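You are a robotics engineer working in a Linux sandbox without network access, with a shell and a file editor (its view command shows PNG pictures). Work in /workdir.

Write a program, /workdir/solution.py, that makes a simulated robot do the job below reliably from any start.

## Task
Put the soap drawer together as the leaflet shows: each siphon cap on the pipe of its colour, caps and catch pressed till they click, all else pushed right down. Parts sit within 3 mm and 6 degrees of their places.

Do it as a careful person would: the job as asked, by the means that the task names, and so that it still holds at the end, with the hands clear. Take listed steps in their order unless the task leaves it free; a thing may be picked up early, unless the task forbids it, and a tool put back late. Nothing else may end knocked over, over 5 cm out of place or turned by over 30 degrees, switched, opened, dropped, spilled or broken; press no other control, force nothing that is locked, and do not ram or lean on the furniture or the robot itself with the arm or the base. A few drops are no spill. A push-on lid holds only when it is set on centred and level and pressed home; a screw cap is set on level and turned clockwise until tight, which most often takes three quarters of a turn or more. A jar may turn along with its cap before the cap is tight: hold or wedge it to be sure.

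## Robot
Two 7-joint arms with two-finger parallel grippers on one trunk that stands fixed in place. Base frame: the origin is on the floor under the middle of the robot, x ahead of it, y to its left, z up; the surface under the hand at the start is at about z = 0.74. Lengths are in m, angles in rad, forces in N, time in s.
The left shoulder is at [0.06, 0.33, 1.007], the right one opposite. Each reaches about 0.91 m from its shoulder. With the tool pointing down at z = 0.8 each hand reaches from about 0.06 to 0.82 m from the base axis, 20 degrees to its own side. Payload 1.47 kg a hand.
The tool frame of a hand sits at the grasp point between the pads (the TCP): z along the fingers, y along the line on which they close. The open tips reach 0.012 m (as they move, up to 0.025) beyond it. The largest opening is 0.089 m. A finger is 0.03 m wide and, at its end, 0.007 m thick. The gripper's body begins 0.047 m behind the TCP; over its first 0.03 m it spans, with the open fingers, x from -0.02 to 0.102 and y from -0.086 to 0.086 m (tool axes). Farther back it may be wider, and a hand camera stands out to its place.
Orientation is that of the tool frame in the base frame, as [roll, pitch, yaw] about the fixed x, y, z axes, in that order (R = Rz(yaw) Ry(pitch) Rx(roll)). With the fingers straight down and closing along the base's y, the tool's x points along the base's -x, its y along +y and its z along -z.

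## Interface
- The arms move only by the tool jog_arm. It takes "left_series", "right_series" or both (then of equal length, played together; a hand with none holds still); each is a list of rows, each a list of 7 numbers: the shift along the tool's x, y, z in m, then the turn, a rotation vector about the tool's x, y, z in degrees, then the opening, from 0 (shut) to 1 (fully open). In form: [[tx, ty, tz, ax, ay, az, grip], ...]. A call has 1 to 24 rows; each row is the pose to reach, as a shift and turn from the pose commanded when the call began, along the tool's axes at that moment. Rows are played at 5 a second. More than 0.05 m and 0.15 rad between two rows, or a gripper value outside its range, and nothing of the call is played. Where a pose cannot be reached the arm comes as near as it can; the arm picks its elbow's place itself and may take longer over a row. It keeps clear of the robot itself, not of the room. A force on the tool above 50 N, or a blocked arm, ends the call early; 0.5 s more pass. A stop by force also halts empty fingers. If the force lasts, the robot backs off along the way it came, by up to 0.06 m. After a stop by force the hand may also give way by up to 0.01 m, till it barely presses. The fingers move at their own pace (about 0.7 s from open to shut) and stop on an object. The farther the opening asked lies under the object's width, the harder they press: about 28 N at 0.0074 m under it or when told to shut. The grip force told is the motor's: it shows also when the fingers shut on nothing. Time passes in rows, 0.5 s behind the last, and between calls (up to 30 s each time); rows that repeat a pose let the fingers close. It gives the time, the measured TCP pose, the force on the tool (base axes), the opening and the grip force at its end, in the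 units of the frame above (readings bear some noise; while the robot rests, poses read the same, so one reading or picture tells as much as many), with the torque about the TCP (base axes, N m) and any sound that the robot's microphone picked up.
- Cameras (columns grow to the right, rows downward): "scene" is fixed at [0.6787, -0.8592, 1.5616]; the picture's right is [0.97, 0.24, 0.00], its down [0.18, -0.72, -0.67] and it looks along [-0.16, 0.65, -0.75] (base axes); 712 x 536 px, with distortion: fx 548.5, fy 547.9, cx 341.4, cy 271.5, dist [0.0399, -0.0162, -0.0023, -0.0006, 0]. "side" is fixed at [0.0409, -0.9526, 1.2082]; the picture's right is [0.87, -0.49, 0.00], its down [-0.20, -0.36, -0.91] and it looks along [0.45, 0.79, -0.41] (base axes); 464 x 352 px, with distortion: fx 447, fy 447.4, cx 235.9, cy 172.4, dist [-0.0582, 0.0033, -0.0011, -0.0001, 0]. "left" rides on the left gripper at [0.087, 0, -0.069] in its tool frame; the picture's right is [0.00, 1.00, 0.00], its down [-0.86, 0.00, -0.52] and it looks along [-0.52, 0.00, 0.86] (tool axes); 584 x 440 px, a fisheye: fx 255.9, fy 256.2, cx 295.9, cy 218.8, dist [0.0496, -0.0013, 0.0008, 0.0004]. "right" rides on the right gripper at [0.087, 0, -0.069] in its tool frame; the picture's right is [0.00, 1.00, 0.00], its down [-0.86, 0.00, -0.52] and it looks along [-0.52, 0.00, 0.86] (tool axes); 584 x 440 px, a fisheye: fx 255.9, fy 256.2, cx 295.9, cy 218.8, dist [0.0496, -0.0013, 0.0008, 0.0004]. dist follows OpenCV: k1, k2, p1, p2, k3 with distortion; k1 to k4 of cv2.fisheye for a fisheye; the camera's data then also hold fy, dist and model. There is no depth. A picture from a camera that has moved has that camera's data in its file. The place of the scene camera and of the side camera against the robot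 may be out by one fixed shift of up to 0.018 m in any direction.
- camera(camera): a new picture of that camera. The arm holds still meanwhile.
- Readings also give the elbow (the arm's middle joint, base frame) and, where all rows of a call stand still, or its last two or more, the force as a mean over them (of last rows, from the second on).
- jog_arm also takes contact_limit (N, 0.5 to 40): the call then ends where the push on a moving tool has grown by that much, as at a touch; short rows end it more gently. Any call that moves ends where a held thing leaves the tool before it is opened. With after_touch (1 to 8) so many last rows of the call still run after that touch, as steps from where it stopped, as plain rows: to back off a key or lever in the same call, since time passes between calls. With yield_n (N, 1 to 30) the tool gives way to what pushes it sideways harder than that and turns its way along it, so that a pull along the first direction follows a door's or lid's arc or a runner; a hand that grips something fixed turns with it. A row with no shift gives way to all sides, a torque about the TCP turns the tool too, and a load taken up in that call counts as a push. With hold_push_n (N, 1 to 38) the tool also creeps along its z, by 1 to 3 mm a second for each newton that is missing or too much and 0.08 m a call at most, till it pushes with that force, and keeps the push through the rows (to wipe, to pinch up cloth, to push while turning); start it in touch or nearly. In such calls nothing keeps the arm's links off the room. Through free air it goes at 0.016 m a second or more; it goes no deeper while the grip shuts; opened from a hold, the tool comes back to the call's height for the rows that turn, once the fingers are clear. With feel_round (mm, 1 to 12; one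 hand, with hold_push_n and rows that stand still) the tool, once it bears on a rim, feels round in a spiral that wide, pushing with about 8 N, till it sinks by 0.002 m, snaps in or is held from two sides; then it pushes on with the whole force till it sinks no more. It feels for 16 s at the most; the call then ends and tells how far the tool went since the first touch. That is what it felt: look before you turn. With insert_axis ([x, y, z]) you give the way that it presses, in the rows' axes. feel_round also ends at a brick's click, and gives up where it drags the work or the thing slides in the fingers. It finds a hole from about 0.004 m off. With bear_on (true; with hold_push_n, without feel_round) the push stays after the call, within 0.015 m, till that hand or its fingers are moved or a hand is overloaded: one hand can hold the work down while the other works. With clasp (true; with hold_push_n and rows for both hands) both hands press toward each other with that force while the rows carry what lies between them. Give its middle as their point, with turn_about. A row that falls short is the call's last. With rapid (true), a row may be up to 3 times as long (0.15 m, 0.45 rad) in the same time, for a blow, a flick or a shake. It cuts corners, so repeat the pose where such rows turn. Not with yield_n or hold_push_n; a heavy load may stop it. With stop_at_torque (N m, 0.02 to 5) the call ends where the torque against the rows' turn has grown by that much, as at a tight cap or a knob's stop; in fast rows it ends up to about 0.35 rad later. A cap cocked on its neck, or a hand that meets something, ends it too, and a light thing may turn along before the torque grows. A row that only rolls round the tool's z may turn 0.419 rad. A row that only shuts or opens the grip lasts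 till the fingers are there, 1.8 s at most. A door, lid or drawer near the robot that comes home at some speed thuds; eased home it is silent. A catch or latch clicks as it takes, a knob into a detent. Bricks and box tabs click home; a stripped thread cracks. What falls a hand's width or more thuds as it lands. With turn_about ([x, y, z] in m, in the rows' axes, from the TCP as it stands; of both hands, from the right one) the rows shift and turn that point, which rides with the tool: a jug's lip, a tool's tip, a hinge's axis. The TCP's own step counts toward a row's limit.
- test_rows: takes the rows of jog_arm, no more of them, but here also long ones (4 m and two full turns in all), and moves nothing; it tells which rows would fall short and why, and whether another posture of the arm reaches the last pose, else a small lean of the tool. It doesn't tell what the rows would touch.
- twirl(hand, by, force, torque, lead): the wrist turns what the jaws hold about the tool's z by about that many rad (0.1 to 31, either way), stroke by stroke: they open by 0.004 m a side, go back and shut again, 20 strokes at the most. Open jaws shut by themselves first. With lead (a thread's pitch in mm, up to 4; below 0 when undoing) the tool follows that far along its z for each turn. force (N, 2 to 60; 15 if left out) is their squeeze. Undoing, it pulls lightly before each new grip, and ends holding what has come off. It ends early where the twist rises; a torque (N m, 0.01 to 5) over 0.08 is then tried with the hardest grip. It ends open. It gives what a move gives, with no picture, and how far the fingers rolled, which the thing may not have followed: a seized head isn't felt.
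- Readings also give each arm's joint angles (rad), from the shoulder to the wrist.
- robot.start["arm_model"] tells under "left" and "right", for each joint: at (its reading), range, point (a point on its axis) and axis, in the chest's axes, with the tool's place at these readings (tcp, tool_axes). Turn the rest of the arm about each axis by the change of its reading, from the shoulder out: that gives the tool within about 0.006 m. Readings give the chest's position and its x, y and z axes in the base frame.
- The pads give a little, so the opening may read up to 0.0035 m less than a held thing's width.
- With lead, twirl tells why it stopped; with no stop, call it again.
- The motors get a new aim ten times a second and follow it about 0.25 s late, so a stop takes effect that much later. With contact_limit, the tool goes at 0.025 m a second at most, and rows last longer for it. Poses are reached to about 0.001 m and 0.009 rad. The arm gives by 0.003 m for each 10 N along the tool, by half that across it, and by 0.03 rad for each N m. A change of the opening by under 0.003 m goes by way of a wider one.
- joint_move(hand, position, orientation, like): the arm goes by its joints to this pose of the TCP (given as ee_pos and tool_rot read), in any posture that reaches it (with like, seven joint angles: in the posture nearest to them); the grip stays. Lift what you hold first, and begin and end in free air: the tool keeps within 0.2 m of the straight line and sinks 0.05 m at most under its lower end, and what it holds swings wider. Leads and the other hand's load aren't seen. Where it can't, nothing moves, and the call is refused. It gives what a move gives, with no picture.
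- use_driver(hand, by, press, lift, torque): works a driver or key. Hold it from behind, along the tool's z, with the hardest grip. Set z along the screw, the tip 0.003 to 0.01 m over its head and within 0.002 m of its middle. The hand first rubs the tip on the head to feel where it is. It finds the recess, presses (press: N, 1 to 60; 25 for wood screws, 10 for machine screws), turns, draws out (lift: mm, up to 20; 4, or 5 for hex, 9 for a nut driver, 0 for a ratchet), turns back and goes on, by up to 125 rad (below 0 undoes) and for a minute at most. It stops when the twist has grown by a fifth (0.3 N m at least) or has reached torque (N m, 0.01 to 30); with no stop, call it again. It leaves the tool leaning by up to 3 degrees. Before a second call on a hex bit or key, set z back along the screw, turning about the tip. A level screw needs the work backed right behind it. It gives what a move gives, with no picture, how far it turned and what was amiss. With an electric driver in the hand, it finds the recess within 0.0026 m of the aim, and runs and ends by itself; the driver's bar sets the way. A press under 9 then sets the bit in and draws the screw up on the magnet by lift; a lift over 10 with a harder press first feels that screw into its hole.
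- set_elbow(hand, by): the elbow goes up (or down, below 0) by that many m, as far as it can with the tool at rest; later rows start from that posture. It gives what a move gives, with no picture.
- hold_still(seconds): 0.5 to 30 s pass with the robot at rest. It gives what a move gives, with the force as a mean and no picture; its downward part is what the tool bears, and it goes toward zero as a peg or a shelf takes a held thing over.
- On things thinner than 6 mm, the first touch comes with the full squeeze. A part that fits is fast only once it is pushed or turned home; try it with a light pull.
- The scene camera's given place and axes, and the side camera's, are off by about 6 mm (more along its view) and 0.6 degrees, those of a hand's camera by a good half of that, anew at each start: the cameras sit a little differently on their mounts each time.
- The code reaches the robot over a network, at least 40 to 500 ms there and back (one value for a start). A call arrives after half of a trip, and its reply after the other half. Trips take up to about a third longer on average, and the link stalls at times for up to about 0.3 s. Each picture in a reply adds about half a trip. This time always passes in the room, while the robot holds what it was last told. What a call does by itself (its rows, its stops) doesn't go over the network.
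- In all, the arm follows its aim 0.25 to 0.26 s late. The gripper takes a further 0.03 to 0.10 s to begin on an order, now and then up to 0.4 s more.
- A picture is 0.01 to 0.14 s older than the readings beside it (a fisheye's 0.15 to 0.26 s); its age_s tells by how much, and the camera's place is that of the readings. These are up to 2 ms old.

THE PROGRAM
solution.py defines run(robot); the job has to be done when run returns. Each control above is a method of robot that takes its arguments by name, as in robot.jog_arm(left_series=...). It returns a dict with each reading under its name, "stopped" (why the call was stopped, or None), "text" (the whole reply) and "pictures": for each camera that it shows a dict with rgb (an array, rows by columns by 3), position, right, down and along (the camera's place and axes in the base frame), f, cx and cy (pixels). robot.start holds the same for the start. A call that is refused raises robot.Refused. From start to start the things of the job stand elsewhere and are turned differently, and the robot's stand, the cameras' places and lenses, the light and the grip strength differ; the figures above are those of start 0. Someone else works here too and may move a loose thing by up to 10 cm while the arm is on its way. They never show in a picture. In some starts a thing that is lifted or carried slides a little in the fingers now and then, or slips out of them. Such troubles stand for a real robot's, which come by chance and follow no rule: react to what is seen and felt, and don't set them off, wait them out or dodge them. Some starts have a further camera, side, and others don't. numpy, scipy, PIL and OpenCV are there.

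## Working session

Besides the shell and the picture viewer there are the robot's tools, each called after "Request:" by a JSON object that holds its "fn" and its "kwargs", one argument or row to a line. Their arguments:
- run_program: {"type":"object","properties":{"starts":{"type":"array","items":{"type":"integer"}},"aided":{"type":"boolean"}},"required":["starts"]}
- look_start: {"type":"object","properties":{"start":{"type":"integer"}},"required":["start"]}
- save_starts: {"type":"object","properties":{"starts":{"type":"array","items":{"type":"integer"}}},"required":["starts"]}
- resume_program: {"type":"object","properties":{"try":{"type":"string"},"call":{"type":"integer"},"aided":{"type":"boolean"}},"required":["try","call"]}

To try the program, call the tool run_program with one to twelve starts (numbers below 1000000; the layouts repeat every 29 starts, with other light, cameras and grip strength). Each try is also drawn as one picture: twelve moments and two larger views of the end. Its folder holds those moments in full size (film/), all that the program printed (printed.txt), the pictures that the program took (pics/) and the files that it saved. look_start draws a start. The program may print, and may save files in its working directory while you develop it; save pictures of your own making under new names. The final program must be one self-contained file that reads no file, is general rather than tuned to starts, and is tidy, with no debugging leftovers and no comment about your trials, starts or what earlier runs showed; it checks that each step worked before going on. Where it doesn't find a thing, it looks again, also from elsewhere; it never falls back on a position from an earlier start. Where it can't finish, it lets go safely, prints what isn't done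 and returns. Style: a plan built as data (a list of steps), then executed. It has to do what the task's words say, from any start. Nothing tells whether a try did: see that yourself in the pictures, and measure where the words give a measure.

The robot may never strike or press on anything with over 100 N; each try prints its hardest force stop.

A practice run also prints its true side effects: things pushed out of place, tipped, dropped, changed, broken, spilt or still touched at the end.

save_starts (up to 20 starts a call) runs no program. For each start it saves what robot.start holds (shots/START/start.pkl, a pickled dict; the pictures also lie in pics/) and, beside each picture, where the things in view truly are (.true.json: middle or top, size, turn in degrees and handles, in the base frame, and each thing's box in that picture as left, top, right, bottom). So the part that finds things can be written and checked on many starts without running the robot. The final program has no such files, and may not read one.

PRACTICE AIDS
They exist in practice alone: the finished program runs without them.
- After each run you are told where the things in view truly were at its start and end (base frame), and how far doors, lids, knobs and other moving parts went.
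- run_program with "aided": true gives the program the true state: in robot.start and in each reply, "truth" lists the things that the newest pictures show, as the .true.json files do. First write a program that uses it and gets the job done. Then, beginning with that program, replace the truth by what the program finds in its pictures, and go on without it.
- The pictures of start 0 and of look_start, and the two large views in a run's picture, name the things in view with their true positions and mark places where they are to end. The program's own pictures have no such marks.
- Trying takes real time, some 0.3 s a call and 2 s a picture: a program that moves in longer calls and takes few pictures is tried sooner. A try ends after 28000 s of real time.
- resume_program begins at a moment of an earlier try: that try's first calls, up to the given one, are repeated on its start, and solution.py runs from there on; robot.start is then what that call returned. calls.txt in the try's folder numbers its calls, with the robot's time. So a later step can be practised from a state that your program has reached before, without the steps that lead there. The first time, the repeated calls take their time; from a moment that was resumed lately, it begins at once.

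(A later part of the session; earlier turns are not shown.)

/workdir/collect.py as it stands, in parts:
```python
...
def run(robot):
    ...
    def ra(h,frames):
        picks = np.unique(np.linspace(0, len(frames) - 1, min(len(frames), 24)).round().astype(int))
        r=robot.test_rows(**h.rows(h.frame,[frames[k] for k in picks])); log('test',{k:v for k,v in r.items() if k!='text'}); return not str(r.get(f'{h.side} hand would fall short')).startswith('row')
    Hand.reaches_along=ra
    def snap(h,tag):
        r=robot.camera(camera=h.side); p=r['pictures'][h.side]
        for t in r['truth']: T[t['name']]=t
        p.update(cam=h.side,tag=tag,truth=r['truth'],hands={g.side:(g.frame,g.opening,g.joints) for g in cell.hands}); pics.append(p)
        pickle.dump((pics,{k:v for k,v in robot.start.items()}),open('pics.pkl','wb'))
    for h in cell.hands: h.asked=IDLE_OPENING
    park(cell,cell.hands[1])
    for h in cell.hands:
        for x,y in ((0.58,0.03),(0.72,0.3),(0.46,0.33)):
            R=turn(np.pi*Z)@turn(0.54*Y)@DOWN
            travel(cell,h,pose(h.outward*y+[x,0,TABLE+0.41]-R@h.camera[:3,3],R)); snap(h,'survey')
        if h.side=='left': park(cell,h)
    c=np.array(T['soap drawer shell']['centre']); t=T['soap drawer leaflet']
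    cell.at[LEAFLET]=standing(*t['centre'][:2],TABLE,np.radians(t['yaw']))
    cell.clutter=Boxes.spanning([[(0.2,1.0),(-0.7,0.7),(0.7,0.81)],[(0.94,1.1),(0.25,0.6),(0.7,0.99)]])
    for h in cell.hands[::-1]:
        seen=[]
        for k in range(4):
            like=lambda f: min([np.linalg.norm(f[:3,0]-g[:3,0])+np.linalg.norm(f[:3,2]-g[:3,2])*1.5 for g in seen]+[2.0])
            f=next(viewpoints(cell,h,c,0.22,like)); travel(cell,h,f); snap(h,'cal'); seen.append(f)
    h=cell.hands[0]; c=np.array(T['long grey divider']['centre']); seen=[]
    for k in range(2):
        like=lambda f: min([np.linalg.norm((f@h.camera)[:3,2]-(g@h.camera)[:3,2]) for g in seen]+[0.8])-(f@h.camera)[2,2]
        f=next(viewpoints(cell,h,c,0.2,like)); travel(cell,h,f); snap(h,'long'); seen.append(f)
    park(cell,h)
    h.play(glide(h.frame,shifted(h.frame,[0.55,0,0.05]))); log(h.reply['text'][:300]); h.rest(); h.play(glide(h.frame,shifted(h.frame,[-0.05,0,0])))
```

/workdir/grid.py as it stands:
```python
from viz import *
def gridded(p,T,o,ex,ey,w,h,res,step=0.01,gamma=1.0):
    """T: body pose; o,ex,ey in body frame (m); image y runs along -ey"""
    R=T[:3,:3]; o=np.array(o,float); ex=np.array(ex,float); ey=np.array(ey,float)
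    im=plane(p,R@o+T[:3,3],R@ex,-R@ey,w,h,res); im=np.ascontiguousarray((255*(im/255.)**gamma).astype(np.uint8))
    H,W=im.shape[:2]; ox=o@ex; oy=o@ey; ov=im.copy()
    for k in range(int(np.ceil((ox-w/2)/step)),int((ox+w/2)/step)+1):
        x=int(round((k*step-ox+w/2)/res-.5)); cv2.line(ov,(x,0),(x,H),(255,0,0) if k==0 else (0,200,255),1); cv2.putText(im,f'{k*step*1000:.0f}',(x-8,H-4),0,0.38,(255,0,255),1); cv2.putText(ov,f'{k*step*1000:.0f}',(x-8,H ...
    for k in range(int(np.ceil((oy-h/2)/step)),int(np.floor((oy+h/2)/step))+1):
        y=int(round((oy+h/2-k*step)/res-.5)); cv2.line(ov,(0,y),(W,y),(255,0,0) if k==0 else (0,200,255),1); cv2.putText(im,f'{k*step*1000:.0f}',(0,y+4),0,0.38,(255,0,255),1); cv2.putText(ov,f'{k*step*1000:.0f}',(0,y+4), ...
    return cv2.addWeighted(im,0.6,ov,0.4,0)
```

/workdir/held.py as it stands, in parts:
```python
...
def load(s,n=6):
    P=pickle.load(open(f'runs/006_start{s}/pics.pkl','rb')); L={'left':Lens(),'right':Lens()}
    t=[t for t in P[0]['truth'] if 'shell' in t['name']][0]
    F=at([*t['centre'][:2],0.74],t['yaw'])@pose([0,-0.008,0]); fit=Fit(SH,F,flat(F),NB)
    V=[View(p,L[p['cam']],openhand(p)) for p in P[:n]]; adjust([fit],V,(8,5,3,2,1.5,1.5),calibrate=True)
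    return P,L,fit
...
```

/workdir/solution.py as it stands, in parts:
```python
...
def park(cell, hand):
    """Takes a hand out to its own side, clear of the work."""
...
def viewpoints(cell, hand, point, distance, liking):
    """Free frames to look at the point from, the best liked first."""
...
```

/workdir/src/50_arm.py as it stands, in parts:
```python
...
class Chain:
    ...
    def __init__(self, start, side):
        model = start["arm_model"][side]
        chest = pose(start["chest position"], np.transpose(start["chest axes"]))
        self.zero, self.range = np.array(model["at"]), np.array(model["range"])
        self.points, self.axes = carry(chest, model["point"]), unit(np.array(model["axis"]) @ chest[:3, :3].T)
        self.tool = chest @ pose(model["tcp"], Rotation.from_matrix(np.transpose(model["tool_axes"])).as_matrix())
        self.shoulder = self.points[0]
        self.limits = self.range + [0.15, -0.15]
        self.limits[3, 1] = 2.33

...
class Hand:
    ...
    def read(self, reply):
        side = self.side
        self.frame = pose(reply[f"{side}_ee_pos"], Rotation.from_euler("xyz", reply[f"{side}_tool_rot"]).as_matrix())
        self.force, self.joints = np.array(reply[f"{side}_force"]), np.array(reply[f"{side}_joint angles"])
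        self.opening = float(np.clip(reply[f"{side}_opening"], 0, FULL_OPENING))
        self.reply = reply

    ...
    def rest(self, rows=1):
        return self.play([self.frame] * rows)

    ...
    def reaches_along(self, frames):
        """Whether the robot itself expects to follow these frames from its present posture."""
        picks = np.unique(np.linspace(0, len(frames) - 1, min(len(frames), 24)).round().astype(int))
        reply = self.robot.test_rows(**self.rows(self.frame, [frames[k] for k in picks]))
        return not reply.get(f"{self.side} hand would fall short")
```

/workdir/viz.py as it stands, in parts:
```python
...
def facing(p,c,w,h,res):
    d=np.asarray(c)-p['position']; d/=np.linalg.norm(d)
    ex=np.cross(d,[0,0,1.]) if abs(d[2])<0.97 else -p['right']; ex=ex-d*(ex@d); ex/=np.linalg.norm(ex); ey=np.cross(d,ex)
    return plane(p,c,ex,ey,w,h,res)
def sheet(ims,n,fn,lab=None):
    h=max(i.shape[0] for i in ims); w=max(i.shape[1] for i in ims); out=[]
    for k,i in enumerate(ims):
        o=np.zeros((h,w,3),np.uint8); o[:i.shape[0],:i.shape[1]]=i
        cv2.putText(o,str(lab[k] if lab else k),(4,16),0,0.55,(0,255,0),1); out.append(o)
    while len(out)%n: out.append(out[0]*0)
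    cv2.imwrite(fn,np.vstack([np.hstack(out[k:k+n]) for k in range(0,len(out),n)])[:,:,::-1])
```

```bash
cd /workdir; cut -c1-230 runs/007_start47/log.txt | head -70; python - <<'E'
from dev import *
P,st=pickle.load(open('runs/007_start47/pics.pkl','rb'))
sheet([p['rgb'] for p in P[:6]],3,'v/a.png')
E
```

```text
test {'stopped': None, 'every row is in reach': '', 'truth': [{'name': 'soap drawer shell', 'centre': [0.585, -0.018, 0.766], 'size': [0.168, 0.226, 0.052], 'yaw': -104.0, 'tilt': 0, 'foot_top_z': [0.74, 0.792]}, {'name': 'long gr
play right 16 4.4 [0.001 0.002] [ 0.36  -0.519  1.039] [ 0.531 -0.695 -0.812  2.215 -0.489  1.463 -1.14 ] [-0.562 -0.423  0.     2.244 -0.002  1.32  -1.609] None
test {'stopped': None, 'every row is in reach': '', 'truth': [{'name': 'soap drawer shell', 'centre': [0.585, -0.018, 0.766], 'size': [0.168, 0.226, 0.052], 'yaw': -104.0, 'tilt': 0, 'foot_top_z': [0.74, 0.792]}, {'name': 'long gr
play left 24 10.5 [0.001 0.005] [0.542 0.031 1.046] [ 0.442 -0.007  0.202  1.995 -0.461  0.759  0.922] [ 0.703 -0.008 -0.057  1.994 -0.462  0.761  0.921] None
test {'stopped': None, 'every row is in reach': '', 'truth': [{'name': 'soap drawer shell', 'centre': [0.585, -0.018, 0.766], 'size': [0.168, 0.226, 0.052], 'yaw': -104.0, 'tilt': 0, 'foot_top_z': [0.74, 0.792]}, {'name': 'long gr
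play left 8 14.2 [0.001 0.007] [0.682 0.3   1.046] [ 0.129  0.122 -0.079  1.881 -0.04   0.599  0.079] [ 0.066  0.121 -0.011  1.882 -0.059  0.6    0.094] None
test {'stopped': None, 'every row is in reach': '', 'truth': [{'name': 'soap drawer shell', 'centre': [0.585, -0.018, 0.766], 'size': [0.168, 0.226, 0.052], 'yaw': -104.0, 'tilt': 0, 'foot_top_z': [0.74, 0.792]}, {'name': 'long gr
play left 7 17.6 [0.001 0.003] [0.421 0.331 1.046] [ 0.11  -0.833 -0.096  2.691 -0.126  0.744  0.094] [-0.001 -1.188 -0.001  2.33  -0.003  0.941  0.   ] None
test {'stopped': None, 'every row is in reach': '', 'truth': [{'name': 'soap drawer shell', 'centre': [0.585, -0.018, 0.766], 'size': [0.168, 0.226, 0.052], 'yaw': -104.0, 'tilt': 0, 'foot_top_z': [0.74, 0.792]}, {'name': 'long gr
play left 7 20.9 [0.001 0.005] [0.359 0.52  1.039] [-0.126 -0.456 -0.36   2.239 -0.157  1.339  0.106] [-0.569 -0.422  0.     2.243  0.004  1.324 -0.048] None
test {'stopped': None, 'every row is in reach': '', 'truth': [{'name': 'soap drawer shell', 'centre': [0.585, -0.018, 0.766], 'size': [0.168, 0.226, 0.052], 'yaw': -104.0, 'tilt': 0, 'foot_top_z': [0.74, 0.792]}, {'name': 'long gr
play right 13 25.0 [0.002 0.003] [ 0.54  -0.031  1.048] [ 0.586 -0.014  0.065  1.991 -0.461  0.775  0.918] [ 0.709 -0.013 -0.057  1.989 -0.463  0.779  0.919] None
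test {'stopped': None, 'every row is in reach': '', 'truth': [{'name': 'soap drawer shell', 'centre': [0.585, -0.018, 0.766], 'size': [0.168, 0.226, 0.052], 'yaw': -104.0, 'tilt': 0, 'foot_top_z': [0.74, 0.792]}, {'name': 'long gr
play right 8 28.6 [0.002 0.004] [ 0.683 -0.3    1.046] [ 0.253  0.126 -0.209  1.88   0.     0.597  0.056] [ 0.061  0.123 -0.008  1.88  -0.043  0.597  0.084] None
test {'stopped': None, 'every row is in reach': '', 'truth': [{'name': 'soap drawer shell', 'centre': [0.585, -0.018, 0.766], 'size': [0.168, 0.226, 0.052], 'yaw': -104.0, 'tilt': 0, 'foot_top_z': [0.74, 0.792]}, {'name': 'long gr
play right 7 32.0 [0.003 0.004] [ 0.421 -0.333  1.046] [ 0.211 -0.85  -0.192  2.695 -0.241  0.754  0.178] [-0.019 -1.218  0.005  2.33   0.019  0.95  -0.021] None
test {'stopped': None, 'every row is in reach': '', 'truth': [{'name': 'soap drawer shell', 'centre': [0.585, -0.018, 0.766], 'size': [0.168, 0.226, 0.052], 'yaw': -104.0, 'tilt': 0, 'foot_top_z': [0.74, 0.792]}, {'name': 'long gr
play right 9 35.9 [0.002 0.008] [ 0.54  -0.049  0.885] [ 0.637  0.166 -0.093  2.3    0.297  0.192 -0.356] [ 0.488  0.165  0.051  2.305  0.217  0.185 -0.295] None
test {'stopped': None, 'every row is in reach': '', 'truth': [{'name': 'soap drawer shell', 'centre': [0.585, -0.018, 0.766], 'size': [0.168, 0.226, 0.052], 'yaw': -104.0, 'tilt': 0, 'foot_top_z': [0.74, 0.792]}, {'name': 'long gr
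play right 10 39.8 [0.001 0.009] [0.586 0.022 0.891] [ 0.703  0.787 -0.065  1.11  -0.162  1.401 -0.88 ] [ 0.689  0.787 -0.04   1.108 -0.181  1.405 -0.87 ] None
test {'stopped': None, 'every row is in reach': '', 'truth': [{'name': 'soap drawer shell', 'centre': [0.585, -0.018, 0.766], 'size': [0.168, 0.226, 0.052], 'yaw': -104.0, 'tilt': 0, 'foot_top_z': [0.74, 0.792]}, {'name': 'long gr
play right 13 44.3 [0.001 0.007] [ 0.514 -0.016  0.877] [ 0.635  0.199  0.014  2.199 -0.747  0.44  -1.854] [ 0.756  0.2   -0.111  2.204 -0.706  0.424 -1.879] None
test {'stopped': None, 'every row is in reach': '', 'truth': [{'name': 'soap drawer shell', 'centre': [0.585, -0.018, 0.766], 'size': [0.168, 0.226, 0.052], 'yaw': -104.0, 'tilt': 0, 'foot_top_z': [0.74, 0.792]}, {'name': 'long gr
play right 10 48.2 [0.001 0.006] [ 0.631 -0.05   0.884] [ 0.216  1.011  0.211  0.785  0.23   1.641 -2.18 ] [ 0.268  1.005  0.087  0.782  0.326  1.654 -2.215] None
test {'stopped': None, 'every row is in reach': '', 'truth': [{'name': 'soap drawer shell', 'centre': [0.585, -0.018, 0.766], 'size': [0.168, 0.226, 0.052], 'yaw': -104.0, 'tilt': 0, 'foot_top_z': [0.74, 0.792]}, {'name': 'long gr
play right 20 54.1 [0.001 0.006] [ 0.359 -0.52   1.04 ] [-0.227 -0.438 -0.278  2.234 -0.12   1.337 -0.449] [-0.565 -0.419  0.     2.236 -0.001  1.329 -0.563] None
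test {'stopped': None, 'every row is in reach': '', 'truth': [{'name': 'soap drawer shell', 'centre': [0.585, -0.018, 0.766], 'size': [0.168, 0.226, 0.052], 'yaw': -104.0, 'tilt': 0, 'foot_top_z': [0.74, 0.792]}, {'name': 'long gr
play left 13 58.2 [0.002 0.004] [0.564 0.046 0.875] [0.232 0.304 0.218 2.061 0.623 0.522 1.805] [0.31  0.299 0.135 2.06  0.666 0.534 1.778] None
test {'stopped': None, 'every row is in reach': '', 'truth': [{'name': 'soap drawer shell', 'centre': [0.585, -0.018, 0.766], 'size': [0.168, 0.226, 0.052], 'yaw': -104.0, 'tilt': 0, 'foot_top_z': [0.74, 0.792]}, {'name': 'long gr
play left 10 62.1 [0.002 0.007] [ 0.572 -0.035  0.893] [ 0.663  0.618  0.054  1.405 -0.307  1.152  1.784] [ 0.748  0.616 -0.063  1.409 -0.233  1.139  1.743] None
test {'stopped': None, 'every row is in reach': '', 'truth': [{'name': 'soap drawer shell', 'centre': [0.585, -0.018, 0.766], 'size': [0.168, 0.226, 0.052], 'yaw': -104.0, 'tilt': 0, 'foot_top_z': [0.74, 0.792]}, {'name': 'long gr
play left 13 66.5 [0.001 0.007] [0.541 0.013 0.885] [ 0.157  0.241  0.405  2.231 -0.265  0.199  0.147] [ 0.566  0.218  0.018  2.238  0.059  0.189 -0.098] None
test {'stopped': None, 'every row is in reach': '', 'truth': [{'name': 'soap drawer shell', 'centre': [0.585, -0.018, 0.766], 'size': [0.168, 0.226, 0.052], 'yaw': -104.0, 'tilt': 0, 'foot_top_z': [0.74, 0.792]}, {'name': 'long gr
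play left 10 70.4 [0.002 0.007] [ 0.585 -0.059  0.891] [ 0.518  0.956  0.419  0.859 -0.508  1.567 -0.721] [ 0.724  0.917 -0.038  0.881 -0.156  1.504 -0.853] None
test {'stopped': None, 'every row is in reach': '', 'truth': [{'name': 'soap drawer shell', 'centre': [0.585, -0.018, 0.766], 'size': [0.168, 0.226, 0.052], 'yaw': -104.0, 'tilt': 0, 'foot_top_z': [0.74, 0.792]}, {'name': 'long gr
play left 8 73.9 [0.002 0.005] [0.529 0.208 0.869] [-0.614  0.122  0.745  2.325  0.665  0.613 -1.669] [ 0.063  0.092  0.058  2.315  0.768  0.659 -1.737] None
test {'stopped': None, 'every row is in reach': '', 'truth': [{'name': 'soap drawer shell', 'centre': [0.585, -0.018, 0.766], 'size': [0.168, 0.226, 0.052], 'yaw': -104.0, 'tilt': 0, 'foot_top_z': [0.74, 0.792]}, {'name': 'long gr
play left 14 78.7 [0.002 0.004] [0.522 0.148 0.878] [-0.332  0.14   0.764  2.244 -0.436  0.656 -2.082] [ 0.453  0.099 -0.031  2.255 -0.28   0.623 -2.191] None
test {'stopped': None, 'every row is in reach': '', 'truth': [{'name': 'soap drawer shell', 'centre': [0.585, -0.018, 0.766], 'size': [0.168, 0.226, 0.052], 'yaw': -104.0, 'tilt': 0, 'foot_top_z': [0.74, 0.792]}, {'name': 'long gr
play left 11 82.9 [0.002 0.004] [0.358 0.521 1.039] [-0.742 -0.431  0.141  2.246  0.065  1.321 -2.726] [-0.573 -0.427  0.001  2.248  0.004  1.32  -2.668] None
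play left 13 86.4 [0.231 0.002] [0.678 0.521 1.069] [-0.367  0.867  0.25   0.468 -0.194  1.813 -2.347] [-0.301  0.848  0.001  0.491  0.     1.798 -2.395] None
time: 86.4
left_ee_pos: [0.6785, 0.5209, 1.0687]
left_tool_rot: [-3.138, 0.002, -2.096]
left_force: [0.0, -0.7, 0.8]
left_moment: [-0.03, 0.02, -0.02]
left_opening: 0.0122
left_grip_force: 0.1
left_joint angles: [-0.367, 0.867, 0.25, 0.468, -0.194, 1.813, -2.347]
left_elbow: [0.3027, 0.4104, 1.1575]
play left 1 88.2 [0.002 0.002] [0.678 0.521 1.067] [-0.372  0.853  0.251  0.497 -0.194  1.799 -2.344] [-0.3    0.833  0.001  0.525 -0.001  1.781 -2.395] None
play left 2 90.3 [0.002 0.003] [0.63  0.521 1.068] [-0.449  0.476  0.19   1.121 -0.086  1.548 -2.374] [-0.325  0.47   0.001  1.123 -0.001  1.543 -2.419] None
```

View /workdir/v/a.png

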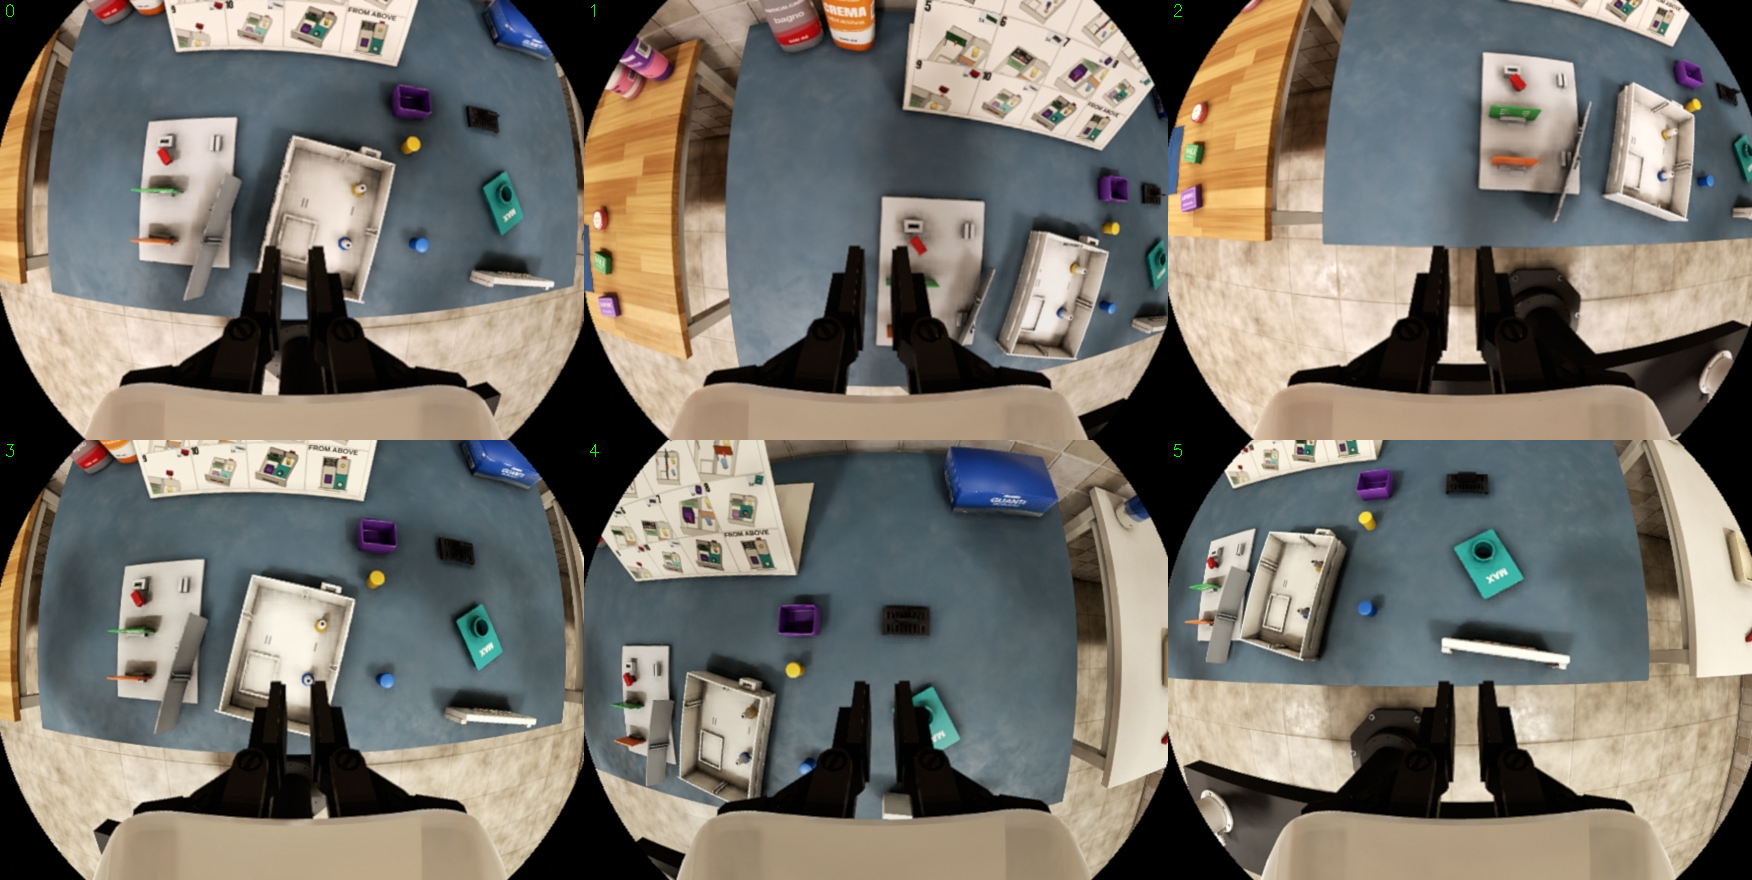

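```bash
cd /workdir; sed -i 's/self.limits\[3, 1\] = 2.33/self.limits[3, 0] = 0.72/' src/50_arm.py
sed -i 's/return not reply.get(f"{self.side} hand would fall short")/return f"{self.side} hand would fall short" not in reply/' src/50_arm.py
python - <<'E'
s=open('collect.py').read()
s=s.replace("((0.58,0.03),(0.72,0.3),(0.46,0.33))","((0.52,0.06),(0.72,0.1),(0.72,0.4),(0.5,0.38))")
s=s.replace("t=T['soap drawer leaflet']","t=T.get('soap drawer leaflet',dict(centre=[0.9,0],yaw=-93))")
s=s.replace("if k!='text'}","if k not in ('text','truth')}")
s=s.replace("        f=next(viewpoints(cell,h,c,0.2,like)); travel","        f=next(viewpoints(cell,h,c,0.2,like),None)\n        if f is None: break\n        travel")
s=s[:s.index("    park(cell,h)\n    h.play")]
open('collect.py','w').write(s)
E
cat src/[0-9]*.py collect.py > solution.py; tail -8 collect.py
```

```text
            like=lambda f: min([np.linalg.norm(f[:3,0]-g[:3,0])+np.linalg.norm(f[:3,2]-g[:3,2])*1.5 for g in seen]+[2.0])
            f=next(viewpoints(cell,h,c,0.22,like)); travel(cell,h,f); snap(h,'cal'); seen.append(f)
    h=cell.hands[0]; c=np.array(T['long grey divider']['centre']); seen=[]
    for k in range(2):
        like=lambda f: min([np.linalg.norm((f@h.camera)[:3,2]-(g@h.camera)[:3,2]) for g in seen]+[0.8])-(f@h.camera)[2,2]
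        f=next(viewpoints(cell,h,c,0.2,like),None)
        if f is None: break
        travel(cell,h,f); snap(h,'long'); seen.append(f)
```

Request:
{"fn": "run_program", "kwargs": {
  "starts": [58,60,61,63,65,69,70,71,76,79,80,83],
  "aided": true
}}

```text
start 58: the program ran to its end; ended at 68 s after 64 calls; force stops 0; side effects: none; picture: runs/008_start58/film.png
truly, at the start (base frame, m): soap drawer shell middle [0.521, -0.061, 0.766], turned -93.0 degrees; long grey divider middle [0.733, -0.011, 0.748], turned 106.0 degrees; short orange divider middle [0.49, 0.17, 0.772], turned -90.0 degrees; green liquid gate middle [0.57, 0.17, 0.77], turned -90.0 degrees; purple gel cup middle [0.628, -0.33, 0.758], turned -33.0 degrees; black powder sieve middle [0.753, -0.379, 0.76], turned 128.0 degrees; teal softener cover middle [0.491, -0.367, 0.754], turned -104.0 degrees; white front panel middle [0.456, -0.552, 0.774], turned 74.0 degrees; blue siphon cap middle [0.448, -0.196, 0.756], turned 66.0 degrees; yellow siphon cap middle [0.556, -0.209, 0.756], turned 147.0 degrees; red release catch middle [0.738, 0.138, 0.754], turned 62.0 degrees; grey draining rack middle [0.575, 0.135, 0.752], turned -90.0 degrees
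truly, at the end (base frame, m): soap drawer shell middle [0.521, -0.061, 0.766], turned -93.0 degrees; long grey divider middle [0.733, -0.011, 0.748], turned 106.0 degrees; short orange divider middle [0.49, 0.17, 0.772], turned -90.0 degrees; green liquid gate middle [0.57, 0.17, 0.77], turned -90.0 degrees; purple gel cup middle [0.628, -0.33, 0.758], turned -33.0 degrees; black powder sieve middle [0.753, -0.379, 0.76], turned 128.0 degrees; teal softener cover middle [0.491, -0.367, 0.754], turned -104.0 degrees; white front panel middle [0.456, -0.552, 0.774], turned 74.0 degrees; blue siphon cap middle [0.448, -0.196, 0.756], turned 66.0 degrees; yellow siphon cap middle [0.556, -0.209, 0.756], turned 147.0 degrees; red release catch middle [0.738, 0.138, 0.754], turned 62.0 degrees; grey draining rack middle [0.575, 0.135, 0.752], turned -90.0 degrees; soap drawer leaflet middle [0.919, -0.079, 0.873], turned -94.0 degrees

start 60: the program ran to its end; ended at 99 s after 80 calls; force stops 0; side effects: none; picture: runs/008_start60/film.png
truly, at the start (base frame, m): soap drawer shell middle [0.659, 0.026, 0.766], turned 98.0 degrees; long grey divider middle [0.871, 0.325, 0.747], turned 91.0 degrees; short orange divider middle [0.565, 0.292, 0.772], turned -94.0 degrees; green liquid gate middle [0.645, 0.287, 0.77], turned -94.0 degrees; purple gel cup middle [0.515, -0.132, 0.758], turned 129.0 degrees; black powder sieve middle [0.764, -0.139, 0.76], turned -137.0 degrees; teal softener cover middle [0.658, -0.361, 0.754], turned -100.0 degrees; white front panel middle [0.576, -0.227, 0.774], turned 178.0 degrees; blue siphon cap middle [0.59, -0.137, 0.756], turned -2.0 degrees; yellow siphon cap middle [0.681, -0.154, 0.756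], turned 0.0 degrees; red release catch middle [0.719, 0.245, 0.762], turned 54.0 degrees; grey draining rack middle [0.648, 0.252, 0.752], turned -94.0 degrees
truly, at the end (base frame, m): soap drawer shell middle [0.659, 0.026, 0.766], turned 98.0 degrees; long grey divider middle [0.871, 0.325, 0.747], turned 91.0 degrees; short orange divider middle [0.565, 0.292, 0.772], turned -94.0 degrees; green liquid gate middle [0.645, 0.287, 0.77], turned -94.0 degrees; purple gel cup middle [0.515, -0.132, 0.758], turned 129.0 degrees; black powder sieve middle [0.764, -0.139, 0.76], turned -137.0 degrees; teal softener cover middle [0.658, -0.361, 0.754], turned -100.0 degrees; white front panel middle [0.576, -0.227, 0.774], turned 178.0 degrees; blue siphon cap middle [0.59, -0.137, 0.756], turned -2.0 degrees; yellow siphon cap middle [0.681, -0.154, 0.756], turned 0.0 degrees; red release catch middle [0.719, 0.245, 0.762], turned 54.0 degrees; grey draining rack middle [0.648, 0.252, 0.752], turned -94.0 degrees; soap drawer leaflet middle [0.997, -0.035, 0.873], turned -105.0 degrees

start 61: the program ran to its end; ended at 92 s after 84 calls; force stops 0; side effects: none; picture: runs/008_start61/film.png
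truly, at the start (base frame, m): soap drawer shell middle [0.683, -0.05, 0.766], turned -90.0 degrees; long grey divider middle [0.6, 0.131, 0.758], turned 12.0 degrees; short orange divider middle [0.603, 0.224, 0.772], turned -77.0 degrees; green liquid gate middle [0.681, 0.242, 0.77], turned -77.0 degrees; purple gel cup middle [0.513, -0.022, 0.758], turned 79.0 degrees; black powder sieve middle [0.841, -0.12, 0.76], turned -76.0 degrees; teal softener cover middle [0.664, -0.399, 0.754], turned 73.0 degrees; white front panel middle [0.576, -0.274, 0.774], turned -6.0 degrees; blue siphon cap middle [0.52, -0.181, 0.756], turned -60.0 degrees; yellow siphon cap middle [0.738, -0.245, 0.756], turned -44.0 degrees; red release catch middle [0.83, 0.01, 0.754], turned -26.0 degrees
truly, at the end (base frame, m): soap drawer shell middle [0.683, -0.05, 0.766], turned -90.0 degrees; long grey divider middle [0.6, 0.131, 0.758], turned 12.0 degrees; short orange divider middle [0.603, 0.224, 0.772], turned -77.0 degrees; green liquid gate middle [0.681, 0.242, 0.77], turned -77.0 degrees; purple gel cup middle [0.513, -0.022, 0.758], turned 79.0 degrees; black powder sieve middle [0.841, -0.12, 0.76], turned -76.0 degrees; teal softener cover middle [0.664, -0.399, 0.754], turned 73.0 degrees; white front panel middle [0.576, -0.274, 0.774], turned -6.0 degrees; blue siphon cap middle [0.52, -0.181, 0.756], turned -60.0 degrees; yellow siphon cap middle [0.738, -0.245, 0.756], turned -44.0 degrees; red release catch middle [0.83, 0.01, 0.754], turned -26.0 degrees; grey draining rack middle [0.694, 0.209, 0.752], turned -77.0 degrees

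start 63: the program ran to its end; ended at 79 s after 71 calls; force stops 0; side effects: none; picture: runs/008_start63/film.png
truly, at the start (base frame, m): soap drawer shell middle [0.525, -0.007, 0.766], turned -93.0 degrees; long grey divider middle [0.687, 0.14, 0.747], turned -82.0 degrees; short orange divider middle [0.397, 0.242, 0.772], turned -69.0 degrees; green liquid gate middle [0.471, 0.27, 0.77], turned -69.0 degrees; purple gel cup middle [0.822, -0.264, 0.758], turned 86.0 degrees; black powder sieve middle [0.643, -0.235, 0.76], turned -168.0 degrees; teal softener cover middle [0.449, -0.323, 0.754], turned 111.0 degrees; white front panel middle [0.581, -0.161, 0.774], turned 7.0 degrees; blue siphon cap middle [0.392, -0.134, 0.756], turned 66.0 degrees; yellow siphon cap middle [0.554, -0.227, 0.756], turned -13.0 degrees; red release catch middle [0.71, 0.314, 0.754], turned 3.0 degrees; grey draining rack middle [0.489, 0.24, 0.752], turned -69.0 degrees
truly, at the end (base frame, m): soap drawer shell middle [0.525, -0.007, 0.766], turned -93.0 degrees; long grey divider middle [0.687, 0.14, 0.747], turned -82.0 degrees; short orange divider middle [0.397, 0.242, 0.772], turned -69.0 degrees; green liquid gate middle [0.471, 0.27, 0.77], turned -69.0 degrees; purple gel cup middle [0.822, -0.264, 0.758], turned 86.0 degrees; black powder sieve middle [0.643, -0.235, 0.76], turned -168.0 degrees; teal softener cover middle [0.449, -0.323, 0.754], turned 111.0 degrees; white front panel middle [0.581, -0.161, 0.774], turned 7.0 degrees; blue siphon cap middle [0.392, -0.134, 0.756], turned 66.0 degrees; yellow siphon cap middle [0.554, -0.227, 0.756], turned -13.0 degrees; red release catch middle [0.71, 0.314, 0.754], turned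 3.0 degrees; soap drawer leaflet middle [0.872, 0.04, 0.873], turned -87.0 degrees; grey draining rack middle [0.489, 0.24, 0.752], turned -69.0 degrees; scouring cream bottle middle [0.95, 0.4, 0.85], turned -105.0 degrees

start 65: the program ran to its end; ended at 82 s after 70 calls; force stops 0; side effects: none; picture: runs/008_start65/film.png
truly, at the start (base frame, m): soap drawer shell middle [0.579, -0.066, 0.766], turned -90.0 degrees; long grey divider middle [0.645, 0.214, 0.754], turned -155.0 degrees; short orange divider middle [0.498, 0.218, 0.772], turned -68.0 degrees; green liquid gate middle [0.567, 0.261, 0.77], turned -68.0 degrees; purple gel cup middle [0.719, -0.313, 0.758], turned -74.0 degrees; black powder sieve middle [0.739, -0.072, 0.76], turned -77.0 degrees; teal softener cover middle [0.545, -0.35, 0.754], turned 99.0 degrees; white front panel middle [0.41, -0.39, 0.774], turned -101.0 degrees; blue siphon cap middle [0.406, -0.135, 0.756], turned -172.0 degrees; yellow siphon cap middle [0.547, -0.221, 0.756], turned -88.0 degrees; red release catch middle [0.702, 0.13, 0.754], turned -72.0 degrees; grey draining rack middle [0.59, 0.216, 0.752], turned -68.0 degrees
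truly, at the end (base frame, m): soap drawer shell middle [0.579, -0.066, 0.766], turned -90.0 degrees; long grey divider middle [0.645, 0.214, 0.754], turned -155.0 degrees; short orange divider middle [0.498, 0.218, 0.772], turned -68.0 degrees; green liquid gate middle [0.567, 0.261, 0.77], turned -68.0 degrees; purple gel cup middle [0.719, -0.313, 0.758], turned -74.0 degrees; black powder sieve middle [0.739, -0.072, 0.76], turned -77.0 degrees; teal softener cover middle [0.545, -0.35, 0.754], turned 99.0 degrees; white front panel middle [0.41, -0.39, 0.774], turned -101.0 degrees; blue siphon cap middle [0.406, -0.135, 0.756], turned -172.0 degrees; yellow siphon cap middle [0.547, -0.221, 0.756], turned -88.0 degrees; red release catch middle [0.702, 0.13, 0.754], turned -72.0 degrees; grey draining rack middle [0.59, 0.216, 0.752], turned -68.0 degrees; soap drawer leaflet middle [0.925, -0.033, 0.873], turned -88.0 degrees; scouring cream bottle middle [1.0, 0.35, 0.85], turned -105.0 degrees; descaler bottle middle [1.01, 0.45, 0.86], turned -78.0 degrees

start 69: the program ran to its end; ended at 94 s after 70 calls; force stops 0; side effects: none; picture: runs/008_start69/film.png
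truly, at the start (base frame, m): soap drawer shell middle [0.64, -0.061, 0.766], turned 90.0 degrees; long grey divider middle [0.528, 0.098, 0.753], turned 76.0 degrees; short orange divider middle [0.584, 0.22, 0.772], turned -108.0 degrees; green liquid gate middle [0.66, 0.195, 0.77], turned -108.0 degrees; purple gel cup middle [0.872, -0.344, 0.758], turned 47.0 degrees; black powder sieve middle [0.702, -0.3, 0.76], turned -112.0 degrees; teal softener cover middle [0.652, -0.422, 0.754], turned 47.0 degrees; white front panel middle [0.515, -0.286, 0.774], turned -68.0 degrees; blue siphon cap middle [0.492, -0.088, 0.756], turned -29.0 degrees; yellow siphon cap middle [0.7, -0.183, 0.756], turned -69.0 degrees; red release catch middle [0.729, 0.088, 0.762], turned -54.0 degrees; grey draining rack middle [0.654, 0.16, 0.752], turned -108.0 degrees
truly, at the end (base frame, m): soap drawer shell middle [0.64, -0.061, 0.766], turned 90.0 degrees; long grey divider middle [0.528, 0.098, 0.753], turned 76.0 degrees; short orange divider middle [0.584, 0.22, 0.772], turned -108.0 degrees; green liquid gate middle [0.66, 0.195, 0.77], turned -108.0 degrees; purple gel cup middle [0.872, -0.344, 0.758], turned 47.0 degrees; black powder sieve middle [0.702, -0.3, 0.76], turned -112.0 degrees; teal softener cover middle [0.652, -0.422, 0.754], turned 47.0 degrees; white front panel middle [0.515, -0.286, 0.774], turned -68.0 degrees; blue siphon cap middle [0.492, -0.088, 0.756], turned -29.0 degrees; yellow siphon cap middle [0.7, -0.183, 0.756], turned -69.0 degrees; red release catch middle [0.729, 0.088, 0.762], turned -54.0 degrees; grey draining rack middle [0.654, 0.16, 0.752], turned -108.0 degrees

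start 70: the program ran to its end; ended at 70 s after 60 calls; force stops 0; side effects: none; picture: runs/008_start70/film.png
truly, at the start (base frame, m): soap drawer shell middle [0.633, -0.118, 0.766], turned -79.0 degrees; long grey divider middle [0.72, 0.199, 0.752], turned -121.0 degrees; short orange divider middle [0.539, 0.153, 0.772], turned -97.0 degrees; green liquid gate middle [0.619, 0.142, 0.77], turned -97.0 degrees; purple gel cup middle [0.545, -0.503, 0.758], turned -18.0 degrees; black powder sieve middle [0.908, -0.309, 0.76], turned 44.0 degrees; teal softener cover middle [0.649, -0.478, 0.754], turned 102.0 degrees; white front panel middle [0.678, -0.37, 0.774], turned -162.0 degrees; blue siphon cap middle [0.55, -0.255, 0.756], turned -124.0 degrees; yellow siphon cap middle [0.659, -0.274, 0.756], turned -136.0 degrees; red release catch middle [0.789, -0.048, 0.754], turned -75.0 degrees; grey draining rack middle [0.619, 0.107, 0.752], turned -97.0 degrees
truly, at the end (base frame, m): soap drawer shell middle [0.633, -0.118, 0.766], turned -79.0 degrees; long grey divider middle [0.72, 0.199, 0.752], turned -121.0 degrees; short orange divider middle [0.539, 0.153, 0.772], turned -97.0 degrees; green liquid gate middle [0.619, 0.142, 0.77], turned -97.0 degrees; purple gel cup middle [0.545, -0.503, 0.758], turned -18.0 degrees; black powder sieve middle [0.908, -0.309, 0.76], turned 44.0 degrees; teal softener cover middle [0.649, -0.478, 0.754], turned 102.0 degrees; white front panel middle [0.678, -0.37, 0.774], turned -162.0 degrees; blue siphon cap middle [0.55, -0.255, 0.756], turned -124.0 degrees; yellow siphon cap middle [0.659, -0.274, 0.756], turned -136.0 degrees; red release catch middle [0.789, -0.048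, 0.754], turned -75.0 degrees; grey draining rack middle [0.619, 0.107, 0.752], turned -97.0 degrees; soap drawer leaflet middle [1.035, -0.023, 0.873], turned -84.0 degrees; scouring cream bottle middle [1.1, 0.3, 0.85], turned -105.0 degrees; descaler bottle middle [1.11, 0.4, 0.86], turned -78.0 degrees

start 71: the program ran to its end; ended at 83 s after 60 calls; force stops 0; side effects: none; picture: runs/008_start71/film.png
truly, at the start (base frame, m): soap drawer shell middle [0.537, -0.041, 0.766], turned -90.0 degrees; long grey divider middle [0.733, 0.292, 0.754], turned -129.0 degrees; short orange divider middle [0.555, 0.294, 0.772], turned -110.0 degrees; green liquid gate middle [0.631, 0.267, 0.77], turned -110.0 degrees; purple gel cup middle [0.733, -0.139, 0.758], turned -153.0 degrees; black powder sieve middle [0.703, -0.268, 0.76], turned 5.0 degrees; teal softener cover middle [0.566, -0.346, 0.754], turned 64.0 degrees; white front panel middle [0.427, -0.434, 0.774], turned 72.0 degrees; blue siphon cap middle [0.565, -0.231, 0.756], turned 46.0 degrees; yellow siphon cap middle [0.513, -0.187, 0.756], turned 4.0 degrees; red release catch middle [0.699, -0.026, 0.754], turned 64.0 degrees; grey draining rack middle [0.624, 0.233, 0.752], turned -110.0 degrees
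truly, at the end (base frame, m): soap drawer shell middle [0.537, -0.041, 0.766], turned -90.0 degrees; long grey divider middle [0.733, 0.292, 0.754], turned -129.0 degrees; short orange divider middle [0.555, 0.294, 0.772], turned -110.0 degrees; green liquid gate middle [0.631, 0.267, 0.77], turned -110.0 degrees; purple gel cup middle [0.733, -0.139, 0.758], turned -153.0 degrees; black powder sieve middle [0.703, -0.268, 0.76], turned 5.0 degrees; teal softener cover middle [0.566, -0.346, 0.754], turned 64.0 degrees; white front panel middle [0.427, -0.434, 0.774], turned 72.0 degrees; blue siphon cap middle [0.565, -0.231, 0.756], turned 46.0 degrees; yellow siphon cap middle [0.513, -0.187, 0.756], turned 4.0 degrees; red release catch middle [0.699, -0.026, 0.754], turned 64.0 degrees; grey draining rack middle [0.624, 0.233, 0.752], turned -110.0 degrees; scouring cream bottle middle [1.0, 0.35, 0.85], turned -105.0 degrees; descaler bottle middle [1.01, 0.45, 0.86], turned -78.0 degrees; soap drawer leaflet middle [0.914, -0.056, 0.873], turned -96.0 degrees

start 76: the program ran to its end; ended at 66 s after 61 calls; force stops 0; side effects: none; picture: runs/008_start76/film.png
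truly, at the start (base frame, m): soap drawer shell middle [0.585, -0.018, 0.766], turned -104.0 degrees; long grey divider middle [0.547, 0.157, 0.771], turned -110.0 degrees; short orange divider middle [0.543, 0.256, 0.772], turned -92.0 degrees; green liquid gate middle [0.623, 0.252, 0.77], turned -92.0 degrees; purple gel cup middle [0.779, -0.168, 0.758], turned -2.0 degrees; black powder sieve middle [0.775, -0.338, 0.76], turned -92.0 degrees; teal softener cover middle [0.611, -0.371, 0.754], turned 119.0 degrees; white front panel middle [0.464, -0.39, 0.774], turned 81.0 degrees; blue siphon cap middle [0.538, -0.173, 0.756], turned 61.0 degrees; yellow siphon cap middle [0.701, -0.161, 0.756], turned 21.0 degrees; red release catch middle [0.679, 0.243, 0.762], turned 35.0 degrees; grey draining rack middle [0.626, 0.217, 0.752], turned -92.0 degrees
truly, at the end (base frame, m): soap drawer shell middle [0.585, -0.018, 0.766], turned -104.0 degrees; long grey divider middle [0.547, 0.157, 0.771], turned -110.0 degrees; short orange divider middle [0.543, 0.256, 0.772], turned -92.0 degrees; green liquid gate middle [0.623, 0.252, 0.77], turned -92.0 degrees; purple gel cup middle [0.779, -0.168, 0.758], turned -2.0 degrees; black powder sieve middle [0.775, -0.338, 0.76], turned -92.0 degrees; teal softener cover middle [0.611, -0.371, 0.754], turned 119.0 degrees; white front panel middle [0.464, -0.39, 0.774], turned 81.0 degrees; blue siphon cap middle [0.538, -0.173, 0.756], turned 61.0 degrees; yellow siphon cap middle [0.701, -0.161, 0.756], turned 21.0 degrees; red release catch middle [0.679, 0.243, 0.762], turned 35.0 degrees; grey draining rack middle [0.626, 0.217, 0.752], turned -92.0 degrees

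start 79: the program ran to its end; ended at 84 s after 64 calls; force stops 0; side effects: none; picture: runs/008_start79/film.png
truly, at the start (base frame, m): soap drawer shell middle [0.617, -0.01, 0.766], turned 75.0 degrees; long grey divider middle [0.827, 0.286, 0.747], turned -112.0 degrees; short orange divider middle [0.528, 0.242, 0.772], turned -88.0 degrees; green liquid gate middle [0.608, 0.245, 0.77], turned -88.0 degrees; purple gel cup middle [0.835, -0.032, 0.758], turned -20.0 degrees; black powder sieve middle [0.772, -0.223, 0.76], turned 153.0 degrees; teal softener cover middle [0.571, -0.321, 0.754], turned 26.0 degrees; white front panel middle [0.703, -0.455, 0.774], turned 12.0 degrees; blue siphon cap middle [0.579, -0.2, 0.756], turned 169.0 degrees; yellow siphon cap middle [0.692, -0.191, 0.756], turned -162.0 degrees; red release catch middle [0.68, 0.322, 0.754], turned -89.0 degrees; grey draining rack middle [0.615, 0.211, 0.752], turned -88.0 degrees
truly, at the end (base frame, m): soap drawer shell middle [0.617, -0.01, 0.766], turned 75.0 degrees; long grey divider middle [0.827, 0.286, 0.747], turned -112.0 degrees; short orange divider middle [0.528, 0.242, 0.772], turned -88.0 degrees; green liquid gate middle [0.608, 0.245, 0.77], turned -88.0 degrees; purple gel cup middle [0.835, -0.032, 0.758], turned -20.0 degrees; black powder sieve middle [0.772, -0.223, 0.76], turned 153.0 degrees; teal softener cover middle [0.571, -0.321, 0.754], turned 26.0 degrees; white front panel middle [0.703, -0.455, 0.774], turned 12.0 degrees; blue siphon cap middle [0.579, -0.2, 0.756], turned 169.0 degrees; yellow siphon cap middle [0.692, -0.191, 0.756], turned -162.0 degrees; red release catch middle [0.68, 0.322, 0.754], turned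 -89.0 degrees; grey draining rack middle [0.615, 0.211, 0.752], turned -88.0 degrees; soap drawer leaflet middle [1.006, -0.072, 0.873], turned -83.0 degrees

start 80: the program ran to its end; ended at 76 s after 62 calls; force stops 0; side effects: none; picture: runs/008_start80/film.png
truly, at the start (base frame, m): soap drawer shell middle [0.527, -0.123, 0.766], turned -2.0 degrees; long grey divider middle [0.525, 0.117, 0.772], turned -94.0 degrees; short orange divider middle [0.446, 0.212, 0.772], turned -94.0 degrees; green liquid gate middle [0.526, 0.207, 0.77], turned -94.0 degrees; purple gel cup middle [0.692, -0.08, 0.758], turned 103.0 degrees; black powder sieve middle [0.663, -0.408, 0.76], turned 62.0 degrees; teal softener cover middle [0.711, -0.283, 0.754], turned -172.0 degrees; white front panel middle [0.502, -0.502, 0.774], turned 41.0 degrees; blue siphon cap middle [0.502, -0.394, 0.756], turned 176.0 degrees; yellow siphon cap middle [0.649, -0.174, 0.756], turned 102.0 degrees; red release catch middle [0.678, 0.041, 0.754], turned -55.0 degrees; grey draining rack middle [0.529, 0.172, 0.752], turned -94.0 degrees
truly, at the end (base frame, m): soap drawer shell middle [0.527, -0.123, 0.766], turned -2.0 degrees; long grey divider middle [0.525, 0.117, 0.772], turned -94.0 degrees; short orange divider middle [0.446, 0.212, 0.772], turned -94.0 degrees; green liquid gate middle [0.526, 0.207, 0.77], turned -94.0 degrees; purple gel cup middle [0.692, -0.08, 0.758], turned 103.0 degrees; black powder sieve middle [0.663, -0.408, 0.76], turned 62.0 degrees; teal softener cover middle [0.711, -0.283, 0.754], turned -172.0 degrees; white front panel middle [0.502, -0.502, 0.774], turned 41.0 degrees; blue siphon cap middle [0.502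, -0.394, 0.756], turned 176.0 degrees; yellow siphon cap middle [0.649, -0.174, 0.756], turned 102.0 degrees; red release catch middle [0.678, 0.041, 0.754], turned -55.0 degrees; grey draining rack middle [0.529, 0.172, 0.752], turned -94.0 degrees

start 83: the program ran to its end; ended at 78 s after 54 calls; force stops 0; side effects: none; picture: runs/008_start83/film.png
truly, at the start (base frame, m): soap drawer shell middle [0.72, -0.086, 0.766], turned 77.0 degrees; long grey divider middle [0.864, 0.179, 0.747], turned -92.0 degrees; short orange divider middle [0.575, 0.256, 0.772], turned -100.0 degrees; green liquid gate middle [0.654, 0.243, 0.77], turned -100.0 degrees; purple gel cup middle [0.842, -0.305, 0.758], turned -146.0 degrees; black powder sieve middle [0.757, -0.292, 0.76], turned 101.0 degrees; teal softener cover middle [0.597, -0.444, 0.754], turned -110.0 degrees; white front panel middle [0.603, -0.321, 0.774], turned 167.0 degrees; blue siphon cap middle [0.59, -0.246, 0.756], turned -25.0 degrees; yellow siphon cap middle [0.527, -0.131, 0.756], turned -77.0 degrees; red release catch middle [0.751, 0.185, 0.762], turned -50.0 degrees; grey draining rack middle [0.653, 0.207, 0.752], turned -100.0 degrees
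truly, at the end (base frame, m): soap drawer shell middle [0.72, -0.086, 0.766], turned 77.0 degrees; long grey divider middle [0.864, 0.179, 0.747], turned -92.0 degrees; short orange divider middle [0.575, 0.256, 0.772], turned -100.0 degrees; green liquid gate middle [0.654, 0.243, 0.77], turned -100.0 degrees; purple gel cup middle [0.842, -0.305, 0.758], turned -146.0 degrees; black powder sieve middle [0.757, -0.292, 0.76], turned 101.0 degrees; teal softener cover middle [0.597, -0.444, 0.754], turned -110.0 degrees; white front panel middle [0.603, -0.321, 0.774], turned 167.0 degrees; blue siphon cap middle [0.59, -0.246, 0.756], turned -25.0 degrees; yellow siphon cap middle [0.527, -0.131, 0.756], turned -77.0 degrees; red release catch middle [0.751, 0.185, 0.762], turned -50.0 degrees; grey draining rack middle [0.653, 0.207, 0.752], turned -100.0 degrees; soap drawer leaflet middle [1.039, -0.033, 0.873], turned -84.0 degrees
```

```bash
cd /workdir
grep -c "fall short" runs/008*/log.txt | tr '\n' ' '; python - <<'E'
from dev import *
ims=[]
S=[58,60,61,63,65,69,70,71,76,79,80,83]
for s in S:
    P,st=pickle.load(open(f'runs/008_start{s}/pics.pkl','rb'))
    c=np.array([t for p in P for t in p['truth'] if 'long' in t['name']][0]['centre'])
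    ims.append(facing(P[-1],c,0.26,0.2,0.0006))
sheet(ims,4,'v/a.png',S)
E
```

```text
runs/008_start58/log.txt:8 runs/008_start60/log.txt:20 runs/008_start61/log.txt:20 runs/008_start63/log.txt:8 runs/008_start65/log.txt:8 runs/008_start69/log.txt:8 runs/008_start70/log.txt:0 runs/008_start71/log.txt:0 runs/008_start76/log.txt:0 runs/008_start79/log.txt:8 runs/008_start80/log.txt:0 runs/008_start83/log.txt:0 
```

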